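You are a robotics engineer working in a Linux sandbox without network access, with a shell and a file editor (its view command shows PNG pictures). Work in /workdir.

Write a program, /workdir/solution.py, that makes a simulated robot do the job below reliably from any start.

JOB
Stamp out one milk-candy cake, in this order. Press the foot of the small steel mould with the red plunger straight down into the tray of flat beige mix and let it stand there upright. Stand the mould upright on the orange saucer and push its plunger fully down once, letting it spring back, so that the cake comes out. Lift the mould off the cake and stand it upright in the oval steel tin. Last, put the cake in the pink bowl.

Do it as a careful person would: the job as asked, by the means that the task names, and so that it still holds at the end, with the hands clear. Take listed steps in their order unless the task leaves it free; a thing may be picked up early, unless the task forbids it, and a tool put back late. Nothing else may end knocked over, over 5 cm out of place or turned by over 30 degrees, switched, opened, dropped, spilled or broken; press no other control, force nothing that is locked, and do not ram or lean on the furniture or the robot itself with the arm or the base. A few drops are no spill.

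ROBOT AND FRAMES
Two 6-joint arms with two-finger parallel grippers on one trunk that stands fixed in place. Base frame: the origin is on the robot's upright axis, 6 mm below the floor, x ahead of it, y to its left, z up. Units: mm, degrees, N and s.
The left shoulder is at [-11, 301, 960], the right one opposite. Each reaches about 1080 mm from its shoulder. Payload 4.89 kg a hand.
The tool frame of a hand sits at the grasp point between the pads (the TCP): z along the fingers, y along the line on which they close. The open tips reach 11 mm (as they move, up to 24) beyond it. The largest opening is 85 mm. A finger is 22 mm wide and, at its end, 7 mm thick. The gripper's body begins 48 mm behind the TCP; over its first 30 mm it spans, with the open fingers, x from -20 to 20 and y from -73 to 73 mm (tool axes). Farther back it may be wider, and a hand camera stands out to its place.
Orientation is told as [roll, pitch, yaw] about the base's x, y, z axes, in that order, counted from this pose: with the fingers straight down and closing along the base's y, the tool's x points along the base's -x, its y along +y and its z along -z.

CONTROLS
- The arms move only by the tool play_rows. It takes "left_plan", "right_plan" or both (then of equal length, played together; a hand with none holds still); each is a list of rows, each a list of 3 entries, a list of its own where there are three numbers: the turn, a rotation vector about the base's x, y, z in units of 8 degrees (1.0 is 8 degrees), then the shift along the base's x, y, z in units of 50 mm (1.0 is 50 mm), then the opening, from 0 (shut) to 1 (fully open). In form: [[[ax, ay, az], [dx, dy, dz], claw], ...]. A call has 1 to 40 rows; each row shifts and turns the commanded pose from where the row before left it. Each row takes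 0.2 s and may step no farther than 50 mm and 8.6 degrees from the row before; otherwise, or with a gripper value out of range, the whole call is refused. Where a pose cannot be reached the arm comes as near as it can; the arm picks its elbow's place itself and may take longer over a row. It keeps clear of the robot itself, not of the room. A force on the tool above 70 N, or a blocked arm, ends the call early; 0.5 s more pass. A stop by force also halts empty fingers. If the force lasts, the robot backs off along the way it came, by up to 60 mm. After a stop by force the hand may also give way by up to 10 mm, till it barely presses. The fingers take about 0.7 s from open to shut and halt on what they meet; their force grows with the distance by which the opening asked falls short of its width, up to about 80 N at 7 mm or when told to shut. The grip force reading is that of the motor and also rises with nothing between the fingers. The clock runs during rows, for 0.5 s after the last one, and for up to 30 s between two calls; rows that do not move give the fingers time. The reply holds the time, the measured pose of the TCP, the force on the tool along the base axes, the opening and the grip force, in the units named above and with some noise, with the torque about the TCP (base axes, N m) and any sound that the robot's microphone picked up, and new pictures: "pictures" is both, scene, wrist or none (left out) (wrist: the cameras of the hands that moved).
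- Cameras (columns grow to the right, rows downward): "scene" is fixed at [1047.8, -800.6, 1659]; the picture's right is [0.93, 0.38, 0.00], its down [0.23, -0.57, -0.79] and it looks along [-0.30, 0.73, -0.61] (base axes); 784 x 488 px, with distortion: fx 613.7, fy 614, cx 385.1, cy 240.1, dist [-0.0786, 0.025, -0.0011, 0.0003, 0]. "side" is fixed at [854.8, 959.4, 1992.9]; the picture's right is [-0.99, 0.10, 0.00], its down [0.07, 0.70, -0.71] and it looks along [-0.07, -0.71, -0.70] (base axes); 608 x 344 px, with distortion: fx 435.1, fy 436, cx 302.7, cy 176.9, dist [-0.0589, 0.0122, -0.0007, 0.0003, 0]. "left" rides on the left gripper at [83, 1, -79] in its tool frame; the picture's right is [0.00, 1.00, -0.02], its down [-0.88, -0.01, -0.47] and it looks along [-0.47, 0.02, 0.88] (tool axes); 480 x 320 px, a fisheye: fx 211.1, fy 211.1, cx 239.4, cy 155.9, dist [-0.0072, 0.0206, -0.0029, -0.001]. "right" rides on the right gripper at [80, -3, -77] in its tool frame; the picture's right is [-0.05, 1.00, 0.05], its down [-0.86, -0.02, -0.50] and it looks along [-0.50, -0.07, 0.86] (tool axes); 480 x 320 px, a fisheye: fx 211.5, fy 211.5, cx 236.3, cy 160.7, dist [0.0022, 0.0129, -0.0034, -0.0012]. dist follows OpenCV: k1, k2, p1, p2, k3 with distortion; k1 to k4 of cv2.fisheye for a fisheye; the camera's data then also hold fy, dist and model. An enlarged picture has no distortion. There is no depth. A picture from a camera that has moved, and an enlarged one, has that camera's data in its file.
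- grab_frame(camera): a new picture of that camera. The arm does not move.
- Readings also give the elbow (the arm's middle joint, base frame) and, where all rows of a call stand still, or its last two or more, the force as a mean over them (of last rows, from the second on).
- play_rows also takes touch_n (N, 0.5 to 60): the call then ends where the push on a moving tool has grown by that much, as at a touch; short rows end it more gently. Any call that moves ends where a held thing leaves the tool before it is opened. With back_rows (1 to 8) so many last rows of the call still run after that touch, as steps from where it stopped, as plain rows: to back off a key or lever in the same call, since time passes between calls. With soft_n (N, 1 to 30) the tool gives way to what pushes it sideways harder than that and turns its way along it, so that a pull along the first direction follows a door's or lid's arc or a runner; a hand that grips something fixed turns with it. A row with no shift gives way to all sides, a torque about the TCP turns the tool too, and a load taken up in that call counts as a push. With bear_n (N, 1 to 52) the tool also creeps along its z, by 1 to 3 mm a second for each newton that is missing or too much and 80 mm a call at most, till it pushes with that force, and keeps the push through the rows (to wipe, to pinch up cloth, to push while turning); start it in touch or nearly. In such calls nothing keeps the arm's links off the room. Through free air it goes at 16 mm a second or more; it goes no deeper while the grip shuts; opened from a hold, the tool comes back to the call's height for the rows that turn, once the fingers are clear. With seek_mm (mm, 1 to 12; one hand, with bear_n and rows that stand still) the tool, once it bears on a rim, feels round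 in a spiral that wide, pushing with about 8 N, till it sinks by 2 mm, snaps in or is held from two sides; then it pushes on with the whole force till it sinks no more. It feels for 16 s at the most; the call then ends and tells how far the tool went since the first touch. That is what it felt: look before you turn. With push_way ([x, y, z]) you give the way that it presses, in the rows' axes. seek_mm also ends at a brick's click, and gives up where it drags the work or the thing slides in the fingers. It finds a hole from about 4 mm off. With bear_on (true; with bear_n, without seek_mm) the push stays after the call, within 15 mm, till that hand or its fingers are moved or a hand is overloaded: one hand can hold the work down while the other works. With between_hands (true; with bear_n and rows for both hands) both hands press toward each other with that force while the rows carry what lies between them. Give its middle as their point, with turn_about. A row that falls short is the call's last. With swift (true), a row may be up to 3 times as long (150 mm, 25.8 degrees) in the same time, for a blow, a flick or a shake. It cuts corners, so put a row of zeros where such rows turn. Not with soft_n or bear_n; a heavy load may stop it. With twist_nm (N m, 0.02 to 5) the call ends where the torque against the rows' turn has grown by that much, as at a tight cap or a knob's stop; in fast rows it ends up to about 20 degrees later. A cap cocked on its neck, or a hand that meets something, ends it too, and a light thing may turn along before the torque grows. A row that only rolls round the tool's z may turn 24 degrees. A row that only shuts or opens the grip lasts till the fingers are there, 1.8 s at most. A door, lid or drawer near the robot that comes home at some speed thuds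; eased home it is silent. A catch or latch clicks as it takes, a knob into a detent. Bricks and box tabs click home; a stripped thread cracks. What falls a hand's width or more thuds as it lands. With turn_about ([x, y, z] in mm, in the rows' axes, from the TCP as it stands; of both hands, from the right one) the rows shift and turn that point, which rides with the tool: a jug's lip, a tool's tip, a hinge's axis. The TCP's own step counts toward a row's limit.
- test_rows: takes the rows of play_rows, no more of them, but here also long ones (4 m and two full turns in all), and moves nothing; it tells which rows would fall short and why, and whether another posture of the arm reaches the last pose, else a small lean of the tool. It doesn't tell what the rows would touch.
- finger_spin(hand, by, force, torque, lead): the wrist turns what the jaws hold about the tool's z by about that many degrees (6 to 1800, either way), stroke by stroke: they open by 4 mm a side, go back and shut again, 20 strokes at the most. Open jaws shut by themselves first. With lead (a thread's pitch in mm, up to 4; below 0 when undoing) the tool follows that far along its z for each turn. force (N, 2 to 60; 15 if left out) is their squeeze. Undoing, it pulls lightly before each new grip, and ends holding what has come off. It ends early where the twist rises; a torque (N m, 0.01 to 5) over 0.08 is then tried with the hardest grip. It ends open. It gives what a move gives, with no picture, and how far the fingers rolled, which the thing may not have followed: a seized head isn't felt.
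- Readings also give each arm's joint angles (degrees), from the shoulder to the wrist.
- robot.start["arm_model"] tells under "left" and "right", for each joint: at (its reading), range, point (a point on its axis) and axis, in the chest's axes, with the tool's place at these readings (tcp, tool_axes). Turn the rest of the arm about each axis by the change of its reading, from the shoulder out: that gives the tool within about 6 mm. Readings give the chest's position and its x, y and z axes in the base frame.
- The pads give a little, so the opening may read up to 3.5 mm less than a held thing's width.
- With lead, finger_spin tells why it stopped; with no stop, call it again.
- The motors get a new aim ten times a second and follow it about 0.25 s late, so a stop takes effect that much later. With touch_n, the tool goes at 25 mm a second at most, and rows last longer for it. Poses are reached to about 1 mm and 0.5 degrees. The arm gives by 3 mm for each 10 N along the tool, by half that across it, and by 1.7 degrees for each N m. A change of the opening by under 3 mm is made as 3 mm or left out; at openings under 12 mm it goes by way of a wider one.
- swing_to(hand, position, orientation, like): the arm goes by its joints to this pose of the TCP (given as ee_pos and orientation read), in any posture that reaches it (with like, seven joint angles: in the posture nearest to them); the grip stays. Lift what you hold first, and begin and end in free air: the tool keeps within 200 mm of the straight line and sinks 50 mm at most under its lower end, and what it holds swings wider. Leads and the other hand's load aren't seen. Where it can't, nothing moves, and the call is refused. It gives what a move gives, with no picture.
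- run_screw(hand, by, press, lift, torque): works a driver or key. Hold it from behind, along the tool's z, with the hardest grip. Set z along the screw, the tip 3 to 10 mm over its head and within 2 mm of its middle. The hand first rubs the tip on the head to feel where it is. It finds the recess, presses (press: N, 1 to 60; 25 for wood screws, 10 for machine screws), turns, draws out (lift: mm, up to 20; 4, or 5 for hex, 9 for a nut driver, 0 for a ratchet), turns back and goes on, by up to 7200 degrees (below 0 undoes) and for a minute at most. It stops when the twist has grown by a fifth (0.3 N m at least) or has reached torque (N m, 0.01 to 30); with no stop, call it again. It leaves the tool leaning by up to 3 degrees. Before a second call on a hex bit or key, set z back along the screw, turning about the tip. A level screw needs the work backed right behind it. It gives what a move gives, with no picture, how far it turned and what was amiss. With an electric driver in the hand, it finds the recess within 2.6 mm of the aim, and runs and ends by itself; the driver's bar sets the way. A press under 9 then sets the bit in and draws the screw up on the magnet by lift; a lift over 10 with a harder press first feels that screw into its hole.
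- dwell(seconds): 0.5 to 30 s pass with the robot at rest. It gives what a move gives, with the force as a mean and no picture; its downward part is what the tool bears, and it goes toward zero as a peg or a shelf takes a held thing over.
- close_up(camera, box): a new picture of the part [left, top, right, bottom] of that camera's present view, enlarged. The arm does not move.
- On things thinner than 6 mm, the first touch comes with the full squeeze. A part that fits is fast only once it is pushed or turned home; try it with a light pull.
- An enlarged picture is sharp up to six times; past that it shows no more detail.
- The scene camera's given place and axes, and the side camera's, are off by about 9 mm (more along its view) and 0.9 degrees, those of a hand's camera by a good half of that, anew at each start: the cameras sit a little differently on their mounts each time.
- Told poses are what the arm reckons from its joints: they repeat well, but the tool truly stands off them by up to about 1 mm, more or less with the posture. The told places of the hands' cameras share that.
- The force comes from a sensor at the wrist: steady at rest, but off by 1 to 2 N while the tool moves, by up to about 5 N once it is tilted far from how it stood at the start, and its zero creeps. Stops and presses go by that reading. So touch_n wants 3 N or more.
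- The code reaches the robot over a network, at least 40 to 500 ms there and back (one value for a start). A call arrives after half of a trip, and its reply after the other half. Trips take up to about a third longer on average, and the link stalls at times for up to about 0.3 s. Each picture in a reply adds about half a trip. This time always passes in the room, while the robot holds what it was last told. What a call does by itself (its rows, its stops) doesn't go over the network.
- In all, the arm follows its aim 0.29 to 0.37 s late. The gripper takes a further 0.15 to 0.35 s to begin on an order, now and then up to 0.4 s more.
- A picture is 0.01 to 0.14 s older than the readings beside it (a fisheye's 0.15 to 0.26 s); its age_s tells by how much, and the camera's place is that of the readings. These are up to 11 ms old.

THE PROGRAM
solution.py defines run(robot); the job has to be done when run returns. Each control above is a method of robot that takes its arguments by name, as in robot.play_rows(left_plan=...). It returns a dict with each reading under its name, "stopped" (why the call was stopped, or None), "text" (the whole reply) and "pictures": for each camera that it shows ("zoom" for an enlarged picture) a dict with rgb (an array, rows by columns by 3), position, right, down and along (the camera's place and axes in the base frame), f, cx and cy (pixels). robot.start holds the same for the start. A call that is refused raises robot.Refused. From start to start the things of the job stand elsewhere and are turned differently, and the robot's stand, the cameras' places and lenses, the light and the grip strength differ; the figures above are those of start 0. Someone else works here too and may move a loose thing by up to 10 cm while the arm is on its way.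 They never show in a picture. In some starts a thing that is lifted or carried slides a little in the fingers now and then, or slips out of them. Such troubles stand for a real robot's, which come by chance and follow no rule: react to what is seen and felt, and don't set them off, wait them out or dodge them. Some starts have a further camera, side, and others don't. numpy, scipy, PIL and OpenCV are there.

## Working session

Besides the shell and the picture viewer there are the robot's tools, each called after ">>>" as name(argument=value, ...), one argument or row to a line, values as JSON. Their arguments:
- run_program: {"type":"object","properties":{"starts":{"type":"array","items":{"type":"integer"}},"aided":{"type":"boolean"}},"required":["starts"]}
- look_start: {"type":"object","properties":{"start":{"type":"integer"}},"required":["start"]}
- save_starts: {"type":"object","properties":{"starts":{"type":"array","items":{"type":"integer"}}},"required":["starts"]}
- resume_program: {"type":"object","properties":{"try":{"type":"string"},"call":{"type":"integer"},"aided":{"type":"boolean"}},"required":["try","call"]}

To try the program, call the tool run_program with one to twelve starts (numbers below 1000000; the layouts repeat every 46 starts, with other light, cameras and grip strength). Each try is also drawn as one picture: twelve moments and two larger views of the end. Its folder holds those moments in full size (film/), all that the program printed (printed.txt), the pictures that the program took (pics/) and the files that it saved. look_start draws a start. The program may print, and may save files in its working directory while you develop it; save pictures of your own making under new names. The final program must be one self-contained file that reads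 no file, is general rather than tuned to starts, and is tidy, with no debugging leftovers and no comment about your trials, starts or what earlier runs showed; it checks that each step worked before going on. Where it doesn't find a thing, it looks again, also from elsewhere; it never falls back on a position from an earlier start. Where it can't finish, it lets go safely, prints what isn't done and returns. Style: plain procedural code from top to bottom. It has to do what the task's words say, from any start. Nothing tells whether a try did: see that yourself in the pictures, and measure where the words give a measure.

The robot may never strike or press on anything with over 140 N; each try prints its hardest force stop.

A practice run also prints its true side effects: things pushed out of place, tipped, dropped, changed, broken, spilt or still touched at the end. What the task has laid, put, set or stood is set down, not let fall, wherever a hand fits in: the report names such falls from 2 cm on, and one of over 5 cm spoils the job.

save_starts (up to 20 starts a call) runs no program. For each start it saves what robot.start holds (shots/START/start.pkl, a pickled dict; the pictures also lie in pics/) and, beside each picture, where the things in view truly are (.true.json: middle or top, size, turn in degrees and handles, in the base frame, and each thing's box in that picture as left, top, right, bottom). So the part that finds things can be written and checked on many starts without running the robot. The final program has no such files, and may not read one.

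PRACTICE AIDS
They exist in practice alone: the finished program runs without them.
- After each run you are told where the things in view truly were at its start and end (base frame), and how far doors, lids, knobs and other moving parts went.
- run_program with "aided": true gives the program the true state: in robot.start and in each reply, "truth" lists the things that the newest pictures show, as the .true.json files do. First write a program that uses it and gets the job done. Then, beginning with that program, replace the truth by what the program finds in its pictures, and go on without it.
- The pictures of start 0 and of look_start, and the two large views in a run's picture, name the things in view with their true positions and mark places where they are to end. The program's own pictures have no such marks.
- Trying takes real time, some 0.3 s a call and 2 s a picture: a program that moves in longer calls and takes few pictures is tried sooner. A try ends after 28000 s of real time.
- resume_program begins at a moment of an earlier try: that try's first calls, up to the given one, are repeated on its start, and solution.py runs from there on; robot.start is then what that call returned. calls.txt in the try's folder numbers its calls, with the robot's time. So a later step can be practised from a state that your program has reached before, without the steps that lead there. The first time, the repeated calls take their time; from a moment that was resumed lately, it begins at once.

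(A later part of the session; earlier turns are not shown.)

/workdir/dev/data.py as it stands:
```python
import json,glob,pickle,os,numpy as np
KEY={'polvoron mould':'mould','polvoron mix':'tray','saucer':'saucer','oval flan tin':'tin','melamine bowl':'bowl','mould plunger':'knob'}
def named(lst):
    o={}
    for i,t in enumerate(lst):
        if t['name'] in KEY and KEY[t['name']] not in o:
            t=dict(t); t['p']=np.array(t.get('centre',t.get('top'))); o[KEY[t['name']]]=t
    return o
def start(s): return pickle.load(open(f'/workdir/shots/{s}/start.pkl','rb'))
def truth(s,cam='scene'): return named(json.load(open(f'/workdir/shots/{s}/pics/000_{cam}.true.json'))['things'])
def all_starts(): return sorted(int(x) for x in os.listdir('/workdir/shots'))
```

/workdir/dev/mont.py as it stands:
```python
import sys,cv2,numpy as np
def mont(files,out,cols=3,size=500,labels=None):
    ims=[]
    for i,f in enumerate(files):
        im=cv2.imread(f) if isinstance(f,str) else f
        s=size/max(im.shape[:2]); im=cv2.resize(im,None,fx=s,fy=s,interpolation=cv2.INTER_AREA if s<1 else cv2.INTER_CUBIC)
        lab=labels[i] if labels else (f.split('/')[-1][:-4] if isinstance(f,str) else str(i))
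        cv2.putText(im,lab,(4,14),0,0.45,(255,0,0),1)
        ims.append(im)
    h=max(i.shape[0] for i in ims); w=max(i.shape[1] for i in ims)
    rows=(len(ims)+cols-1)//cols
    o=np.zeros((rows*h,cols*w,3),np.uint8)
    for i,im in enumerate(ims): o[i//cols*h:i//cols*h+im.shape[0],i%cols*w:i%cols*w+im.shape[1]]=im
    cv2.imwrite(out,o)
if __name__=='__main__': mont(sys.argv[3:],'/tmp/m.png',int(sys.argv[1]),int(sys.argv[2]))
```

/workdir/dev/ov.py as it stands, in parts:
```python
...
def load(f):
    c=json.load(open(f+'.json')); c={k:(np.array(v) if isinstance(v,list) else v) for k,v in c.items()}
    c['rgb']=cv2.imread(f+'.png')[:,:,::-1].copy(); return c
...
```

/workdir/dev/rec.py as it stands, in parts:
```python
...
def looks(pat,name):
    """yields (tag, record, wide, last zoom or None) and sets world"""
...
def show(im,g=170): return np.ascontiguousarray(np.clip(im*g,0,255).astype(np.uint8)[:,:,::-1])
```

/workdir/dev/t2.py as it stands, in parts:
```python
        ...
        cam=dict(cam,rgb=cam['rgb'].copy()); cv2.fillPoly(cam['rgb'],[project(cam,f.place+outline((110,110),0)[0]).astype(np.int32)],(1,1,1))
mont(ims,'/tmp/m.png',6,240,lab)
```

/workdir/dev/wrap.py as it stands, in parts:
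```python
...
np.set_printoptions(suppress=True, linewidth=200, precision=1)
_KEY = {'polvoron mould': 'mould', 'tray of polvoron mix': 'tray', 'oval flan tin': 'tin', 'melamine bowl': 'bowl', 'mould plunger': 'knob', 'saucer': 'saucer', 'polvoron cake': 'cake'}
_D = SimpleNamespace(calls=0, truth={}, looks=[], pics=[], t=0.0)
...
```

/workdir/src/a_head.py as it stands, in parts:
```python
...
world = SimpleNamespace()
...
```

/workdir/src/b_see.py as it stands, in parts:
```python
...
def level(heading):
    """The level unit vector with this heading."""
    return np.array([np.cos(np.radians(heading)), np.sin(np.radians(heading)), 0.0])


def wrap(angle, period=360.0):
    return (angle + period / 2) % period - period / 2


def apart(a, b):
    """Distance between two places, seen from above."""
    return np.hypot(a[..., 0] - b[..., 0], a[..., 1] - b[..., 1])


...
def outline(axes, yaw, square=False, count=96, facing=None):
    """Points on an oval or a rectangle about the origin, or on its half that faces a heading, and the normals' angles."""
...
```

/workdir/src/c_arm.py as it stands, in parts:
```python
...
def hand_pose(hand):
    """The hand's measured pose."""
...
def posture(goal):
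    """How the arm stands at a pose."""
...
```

```bash
cd /workdir && cat > /tmp/a.py <<'E'
exec(open('/workdir/dev/rec.py').read())
import re
world.base={'left':np.array([60,420,960.]),'right':np.array([60,-420,960.])}
errs={'left':[],'right':[]}; q4=[]
for f in glob.glob('/workdir/runs/014_*/moves.txt'):
    for l in open(f):
        h=l.split()[2]; L=[eval(x) for x in re.findall(r'\[[-0-9., ]+\]',l)]
        world.reading={h+'_ee_pos':L[0],h+'_orientation':L[1]}; q=L[3]
        p=hand_pose(h); a=posture(p)
        g=np.degrees(np.arctan2(level(a.swing)[1]*level(p.tilt)[0],level(a.swing)[0]))%360
        errs[h].append((wrap(q[6]-(g-180)),wrap(q[6]+(g-180))))
        pitch=np.degrees(np.arctan2(p.axes[:,2]@a.forward,-p.axes[2,2]))
        q4.append((q[1],q[3],q[4],pitch,q[5]))
for h in errs: print(h,np.abs(errs[h]).mean(0),np.abs(errs[h]).max(0))
q4=np.array(q4); print(np.linalg.lstsq(np.c_[q4[:,[0,1,3]],np.ones(len(q4))],q4[:,2],rcond=None)[:2]); print(q4.min(0),q4.max(0))
for s in all_starts():
    T=truth(s); print(s,'z%.0f'%T['mould']['foot_top_z'][0],' '.join(f"{n} ({T[n]['p'][0]:.0f},{T[n]['p'][1]:.0f}) {min(apart(T[n]['p'],b) for b in world.base.values()):.0f}" for n in ('mould','tray','saucer','tin','bowl')))
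E
python3 /tmp/a.py; for s in 13 19; do grep -v '^ *$' runs/014_start$s/printed.txt | cut -c1-220 | tail -32; done
```

```text
left [ 0.1 55.1] [  0.3 175.5]
right [47.9  0.1] [177.3   0.4]
(array([ 1.,  1.,  1., -0.]), array([3.8]))
[-22.3   9.6  57.6 -20.2  40.1] [ 75.8 132.8 193.6  49.5 135.4]
0 z928 mould (887,-245) 845 tray (878,-102) 878 saucer (842,261) 798 tin (758,-330) 704 bowl (1050,-121) 1034
1 z819 mould (604,-120) 621 tray (754,121) 756 saucer (781,411) 721 tin (675,-376) 617 bowl (899,70) 909
2 z945 mould (674,-44) 720 tray (814,1) 863 saucer (791,453) 732 tin (796,-230) 760 bowl (991,-4) 1020
3 z928 mould (761,-18) 808 tray (749,203) 722 saucer (862,568) 816 tin (735,-233) 700 bowl (911,146) 894
4 z917 mould (809,-47) 837 tray (746,145) 739 saucer (675,444) 615 tin (810,-359) 752 bowl (915,138) 900
5 z918 mould (943,20) 969 tray (631,333) 578 saucer (493,492) 439 tin (1000,142) 980 bowl (949,530) 896
6 z921 mould (929,-421) 869 tray (775,-100) 783 saucer (831,276) 784 tin (767,-397) 707 bowl (1017,-138) 998
7 z842 mould (637,-203) 616 tray (691,119) 699 saucer (648,269) 607 tin (732,-327) 678 bowl (927,81) 931
8 z930 mould (386,-984) 651 tray (606,-664) 598 saucer (742,-279) 696 tin (318,-864) 514 bowl (730,-827) 784
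9 z805 mould (868,-70) 881 tray (700,201) 676 saucer (615,363) 558 tin (781,-291) 732 bowl (925,200) 893
10 z922 mould (780,-80) 796 tray (789,45) 820 saucer (733,242) 696 tin (736,-297) 687 bowl (1000,10) 1026
11 z850 mould (783,157) 769 tray (707,385) 648 saucer (481,442) 422 tin (949,46) 964 bowl (855,529) 802
12 z851 mould (830,-83) 841 tray (788,97) 796 saucer (680,383) 621 tin (707,-149) 701 bowl (956,92) 954
13 z940 mould (822,-152) 808 tray (904,270) 857 saucer (684,364) 627 tin (896,39) 919 bowl (1083,257) 1036
14 z837 mould (640,-134) 647 tray (734,91) 750 saucer (629,302) 581 tin (771,-391) 712 bowl (897,89) 900
15 z858 mould (705,183) 687 tray (678,357) 621 saucer (712,783) 746 tin (822,-2) 869 bowl (985,380) 926
16 z831 mould (1020,-801) 1033 tray (896,-503) 840 saucer (604,-380) 545 tin (1064,-684) 1038 bowl (1033,-394) 973
17 z914 mould (724,-249) 686 tray (783,-6) 833 saucer (852,325) 798 tin (801,-566) 755 bowl (979,-45) 993
18 z805 mould (837,-123) 832 tray (749,166) 734 saucer (661,454) 602 tin (693,-265) 652 bowl (938,149) 919
19 z949 mould (818,473) 760 tray (469,708) 500 saucer (191,945) 541 tin (867,305) 815 bowl (617,820) 686
20 z939 mould (819,-109) 820 tray (793,60) 817 saucer (870,423) 810 tin (812,-345) 756 bowl (970,33) 989
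21 z813 mould (439,-1081) 762 tray (454,-919) 636 saucer (327,-641) 347 tin (446,-1273) 936 bowl (612,-919) 744
22 z849 mould (1035,187) 1002 tray (751,473) 693 saucer (458,656) 463 tin (842,262) 798 bowl (857,592) 815
23 z809 mould (318,-1143) 768 tray (315,-943) 582 saucer (403,-584) 380 tin (286,-1439) 1044 bowl (618,-1039) 833
24 z811 mould (670,-171) 659 tray (653,98) 675 saucer (727,438) 667 tin (720,-288) 673 bowl (797,72) 815
25 z928 mould (838,-165) 819 tray (851,26) 884 saucer (822,385) 763 tin (792,-358) 735 bowl (1012,-25) 1031
26 z902 mould (687,-132) 690 tray (715,-13) 771 saucer (743,312) 691 tin (763,-371) 705 bowl (1069,136) 1048
27 z946 mould (688,-365) 630 tray (894,-128) 884 saucer (728,128) 729 tin (749,-620) 717 bowl (1077,-176) 1046
28 z949 mould (669,-420) 609 tray (779,50) 809 saucer (743,380) 684 tin (860,-362) 802 bowl (947,15) 975
29 z918 mould (667,-445) 608 tray (797,-24) 837 saucer (766,273) 721 tin (722,-224) 690 bowl (993,-57) 1001
30 z814 mould (901,-124) 892 tray (798,157) 783 saucer (766,318) 713 tin (763,-345) 707 bowl (951,128) 938
31 z936 mould (819,361) 761 tray (571,672) 570 saucer (255,828) 452 tin (637,362) 580 bowl (738,754) 756
32 z918 mould (730,-83) 750 tray (884,136) 872 saucer (789,356) 732 tin (829,-305) 778 bowl (1059,104) 1048
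33 z811 mould (815,-196) 788 tray (751,183) 731 saucer (663,359) 606 tin (761,-13) 811 bowl (969,161) 945
   20 look r mould True sw333 t45 h202 [ 822.8 -152.3  938.8] yaw 133 sc 0.65 sz 0.000 d 0.7 kz -0.1 | err [ 0.8 -0.3] -1.2 yaw -1 tilt 0
[20 t27] find tin
   22 look r tin True sw328 t45 h341 [898.4  42.7 942.9] yaw 48 sc 0.65 sz 0.980 d 12.4 | err [2.4 3.7] 2.9 yaw -1 tilt 0
[22 t30] find bowl
   29 look l bowl True sw26 t45 h341 [1083.5  256.7  944.9] yaw 0 sc 0.73 sz 0.980 d 6.1 | err [ 0.5 -0.3] 4.9 yaw -22 tilt 0
[29 t53] find tray
   31 look l tray True sw27 t45 h342 [899.7 268.8 957.7] yaw 176 sc 0.74 sz 1.000 d 4.0 | err [-4.3 -1.2] 17.7 yaw -1 tilt 0
[31 t56] find saucer
   33 look l saucer True sw37 t25 h341 [684.1 363.5 944.4] yaw 0 sc 0.71 sz 0.920 d 7.9 | err [ 0.1 -0.5] 4.4 yaw -77 tilt 0
[33 t58] pick_mould tray
   39 look l mould True sw334 t45 h171 [ 820.8 -153.2  938.8] yaw 133 sc 0.42 sz 0.000 d 2.2 kz 0.2 | err [-1.2 -1.2] -1.2 yaw -1 tilt 0
   42 look l mould True sw336 t45 h104 [ 821.3 -153.   938.8] yaw 134 sc 0.49 sz 0.000 d 0.5 kz -0.1 | err [-0.7 -1. ] -1.2 yaw 0 tilt 0
[47 t89] set_mould left tray 10
   49 look l tray True sw346 t45 h170 [904.7 268.8 957.7] yaw 176 sc 0.67 sz 1.000 d 5.0 | err [ 0.7 -1.2] 17.7 yaw -1 tilt 0
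Trying again, because stopped in row 8 (left hand): the held thing left the tool; the commanded pose is now the measured one
[51 t97] find mould
  !! bowl moved [1083.  257.  970.] -> [1089.  258.  970.] tilt 0 calls 49..53
   54 look l mould False sw340 t25 h341
   59 look l mould False sw38 t45 h341
   67 look l mould False sw26 t45 h341
   73 look l mould False sw328 t45 h342
   79 look l mould False sw340 t45 h341
   85 look l mould False sw50 t45 h341
   88 look l mould False sw26 t45 h341
   92 look l mould False sw316 t45 h341
   98 look l mould False sw14 t25 h341
   100 look l mould False sw62 t25 h342
   109 look r mould False sw328 t45 h341
   116 look r mould False sw26 t45 h341
Not done: pressing the mould into the mix, standing it on the saucer, pushing its plunger, standing it in the tin, putting the cake in the bowl; the mould is not to be seen where and as it should be.
END calls 122 pics 54 t 281.2 scale 1.025 counter 938.8 {'right': array([1. , 3.3, 2.7]), 'left': array([-3.8,  0.2,  5.5])} cpu 11
   20 look l mould True sw42 t45 h200 [817.7 473.3 947.2] yaw 60 sc 0.45 sz 0.000 d 0.2 kz 0.9 | err [-0.3  0.3] -1.8 yaw 0 tilt 0
[20 t30] find saucer
   22 look l saucer True sw62 t25 h334 [186.4 941.5 952.8] yaw 0 sc 0.78 sz 1.000 d 23.3 | err [-4.6 -3.5] 3.8 yaw 19 tilt 0
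[22 t37] find bowl
   24 look l bowl True sw14 t25 h332 [615.1 823.  953.4] yaw 0 sc 0.76 sz 0.980 d 14.0 | err [-1.9  3. ] 4.4 yaw -35 tilt 0
[24 t41] find tray
   26 look l tray True sw86 t25 h332 [465.  705.3 966.2] yaw 44 sc 0.68 sz 1.000 d 15.9 | err [-4.  -2.7] 17.2 yaw -2 tilt 0
[26 t45] find tin
   28 look l tin True sw38 t45 h332 [865.9 308.6 951.3] yaw 164 sc 0.67 sz 0.980 d 11.4 | err [-1.1  3.6] 2.3 yaw -3 tilt 0
[28 t50] pick_mould tray
   31 look l mould True sw66 t45 h170 [817.8 472.7 947.2] yaw 62 sc 0.41 sz 0.000 d 0.6 kz 1.3 | err [-0.2 -0.3] -1.8 yaw 2 tilt 0
   34 look l mould True sw61 t45 h105 [818.6 472.1 947.2] yaw 61 sc 0.41 sz 0.000 d 0.9 kz 0.4 | err [ 0.6 -0.9] -1.8 yaw 1 tilt 0
[39 t69] set_mould left tray 10
   41 look l tray True sw75 t45 h170 [466.2 707.8 966.2] yaw 48 sc 0.69 sz 1.000 d 2.8 | err [-2.8 -0.2] 17.2 yaw 2 tilt 0
Trying again, because stopped in row 8 (left hand): the held thing left the tool; the commanded pose is now the measured one
[43 t77] find mould
   46 look l mould False sw86 t25 h333
   49 look l mould False sw38 t25 h333
   54 look l mould False sw74 t25 h333
   57 look l mould False sw110 t25 h332
   61 look l mould False sw74 t25 h333
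   64 look l mould False sw26 t25 h333
   71 look l mould False sw86 t25 h333
   74 look l mould False sw74 t45 h332
   81 look l mould False sw292 t25 h333
   83 look l mould False sw340 t25 h333
   90 look l mould False sw86 t25 h333
   93 look l mould False sw74 t45 h333
Not done: pressing the mould into the mix, standing it on the saucer, pushing its plunger, standing it in the tin, putting the cake in the bowl; the mould is not to be seen where and as it should be.
END calls 103 pics 55 t 197.1 scale 1.028 counter 947.2 {'left': array([-2.8,  5.6,  7.2]), 'right': array([ 3.4, -0.1,  3.8])} cpu 11
```

```bash
cd /workdir; cat > /tmp/a.py <<'E'
exec(open('/workdir/dev/rec.py').read())
ims=[]
for tag,L,w,z in looks('014_start13,014_start19','mould'):
    if not L['ok'] and z is not None:
        im=show(z['rgb']); cv2.putText(im,tag,(5,25),0,0.8,(0,0,255),2); ims.append(cv2.resize(im,(320,320)))
        last=L['truth']
        if len(ims) in(1,12): print(last['mould'],last['knob'])
print(len(ims)); ims=ims[:5]+ims[-10:-5]
cv2.imwrite('/tmp/m.png',np.vstack([np.hstack(ims[:5]),np.hstack(ims[5:10])]))
E
python3 /tmp/a.py
```

```text
{'name': 'polvoron mould', 'centre': [1009.0, 213.0, 983.0], 'size': [60.0, 43.0, 91.0], 'yaw': 41.0, 'tilt': 118, 'foot_top_z': [935.0, 1031.0], 'p': array([1009.,  213.,  983.]), 'call': 54, 'held': False} {'name': 'mould plunger', 'centre': [1040.0, 164.0, 952.0], 'handles': [[1042.0, 161.0, 950.0]], 'moves': 'slides', 'axis': [-0.47, 0.75, 0.46], 'now': -0.0, 'shut_open': [0.0, 13.0], 'p': array([1040.,  164.,  952.]), 'call': 54, 'held': False}
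{'name': 'polvoron mould', 'centre': [444.0, 798.0, 991.0], 'size': [60.0, 44.0, 92.0], 'yaw': -12.0, 'tilt': 106, 'foot_top_z': [949.0, 1033.0], 'p': array([444., 798., 991.]), 'call': 49, 'held': False} {'name': 'mould plunger', 'centre': [382.0, 811.0, 973.0], 'handles': [[378.0, 812.0, 972.0]], 'moves': 'slides', 'axis': [0.94, -0.19, 0.27], 'now': -0.0, 'shut_open': [0.0, 13.0], 'p': array([382., 811., 973.]), 'call': 49, 'held': False}
20
```

View /tmp/m.png

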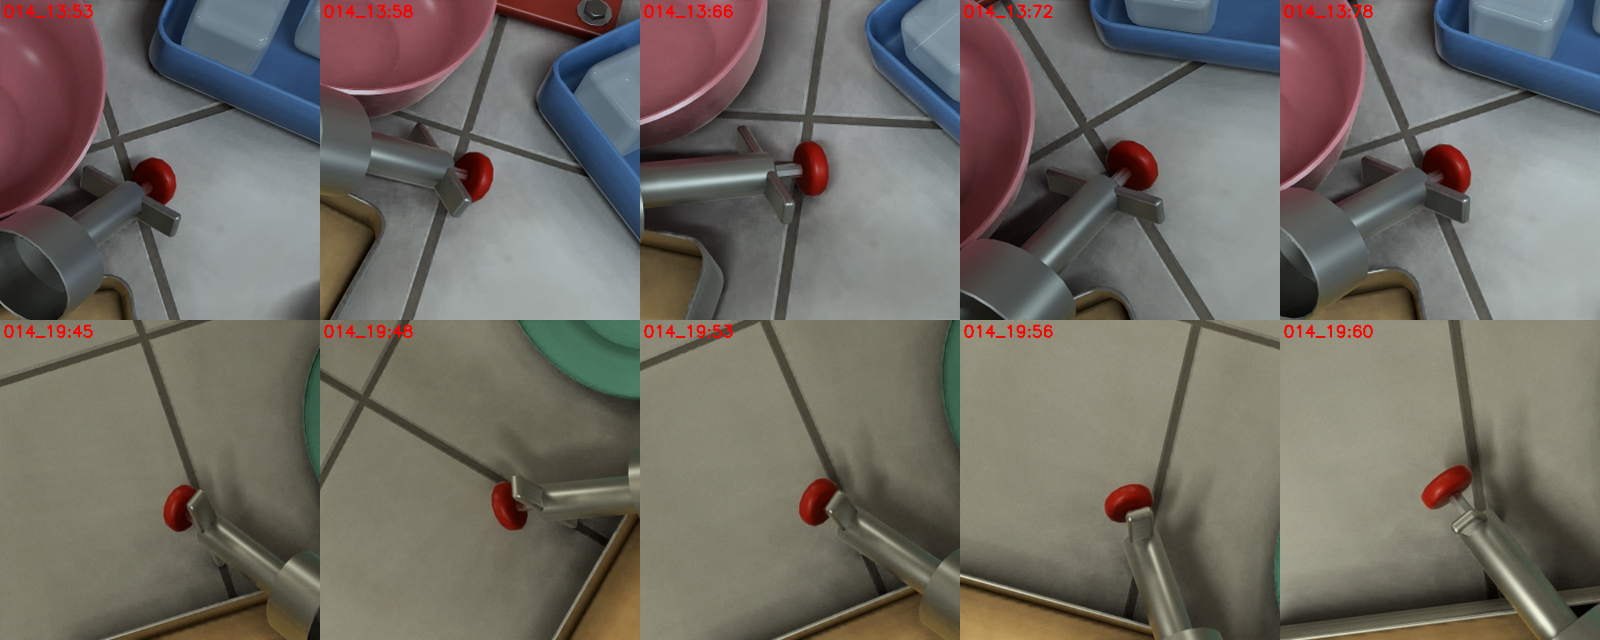

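```bash
cd /workdir && cat dev/data.py; cat > /tmp/a.py <<'E'
exec(open('/workdir/dev/rec.py').read())
world.base={'left':np.array([60,420,960.]),'right':np.array([60,-420,960.])}
ims=[]
for s in all_starts():
    T=truth(s); A=json.load(open(glob.glob(f'/workdir/shots/{s}/pics/*scene.true.json')[0])); A=A['things'] if isinstance(A,dict) else A
    im=np.full((230,260,3),255,np.uint8); c=np.mean([T[n]['p'] for n in('tin','saucer','bowl','tray')],0)
    px=lambda p:(int(130-(p[1]-c[1])/5),int(130-(p[0]-c[0])/5))
    for b in world.base.values(): cv2.circle(im,px(b),850//5,(200,200,255),1)
    for t in A:
        if 'size' not in t or 'centre' not in t: continue
        col={'polvoron mould':(0,0,255),'tray of polvoron mix':(0,180,180),'oval flan tin':(120,120,120),'melamine bowl':(200,100,255),'saucer':(0,130,255)}.get(t['name'],(255,0,0))
        P=outline(np.array(t['size'][:2])/2,t['yaw'],'tray' in t['name'] or t['size'][0]>300,48)[0]+t['centre']
        cv2.polylines(im,[np.array([px(p) for p in P])],True,col,1)
        if col==(255,0,0): cv2.putText(im,'%d'%t['size'][2],px(t['centre']),0,0.3,(0,0,0),1)
    cv2.putText(im,str(s),(3,14),0,0.5,(0,0,0),1); cv2.rectangle(im,(0,0),(259,229),(0,0,0)); ims.append(im)
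ims+=[ims[0]*0]*2
cv2.imwrite('/tmp/m.png',np.vstack([np.hstack(ims[i:i+6]) for i in range(0,36,6)]))
E
python3 /tmp/a.py
```

```text
import json,glob,pickle,os,numpy as np
KEY={'polvoron mould':'mould','polvoron mix':'tray','saucer':'saucer','oval flan tin':'tin','melamine bowl':'bowl','mould plunger':'knob'}
def named(lst):
    o={}
    for i,t in enumerate(lst):
        if t['name'] in KEY and KEY[t['name']] not in o:
            t=dict(t); t['p']=np.array(t.get('centre',t.get('top'))); o[KEY[t['name']]]=t
    return o
def start(s): return pickle.load(open(f'/workdir/shots/{s}/start.pkl','rb'))
def truth(s,cam='scene'): return named(json.load(open(f'/workdir/shots/{s}/pics/000_{cam}.true.json'))['things'])
def all_starts(): return sorted(int(x) for x in os.listdir('/workdir/shots'))
```

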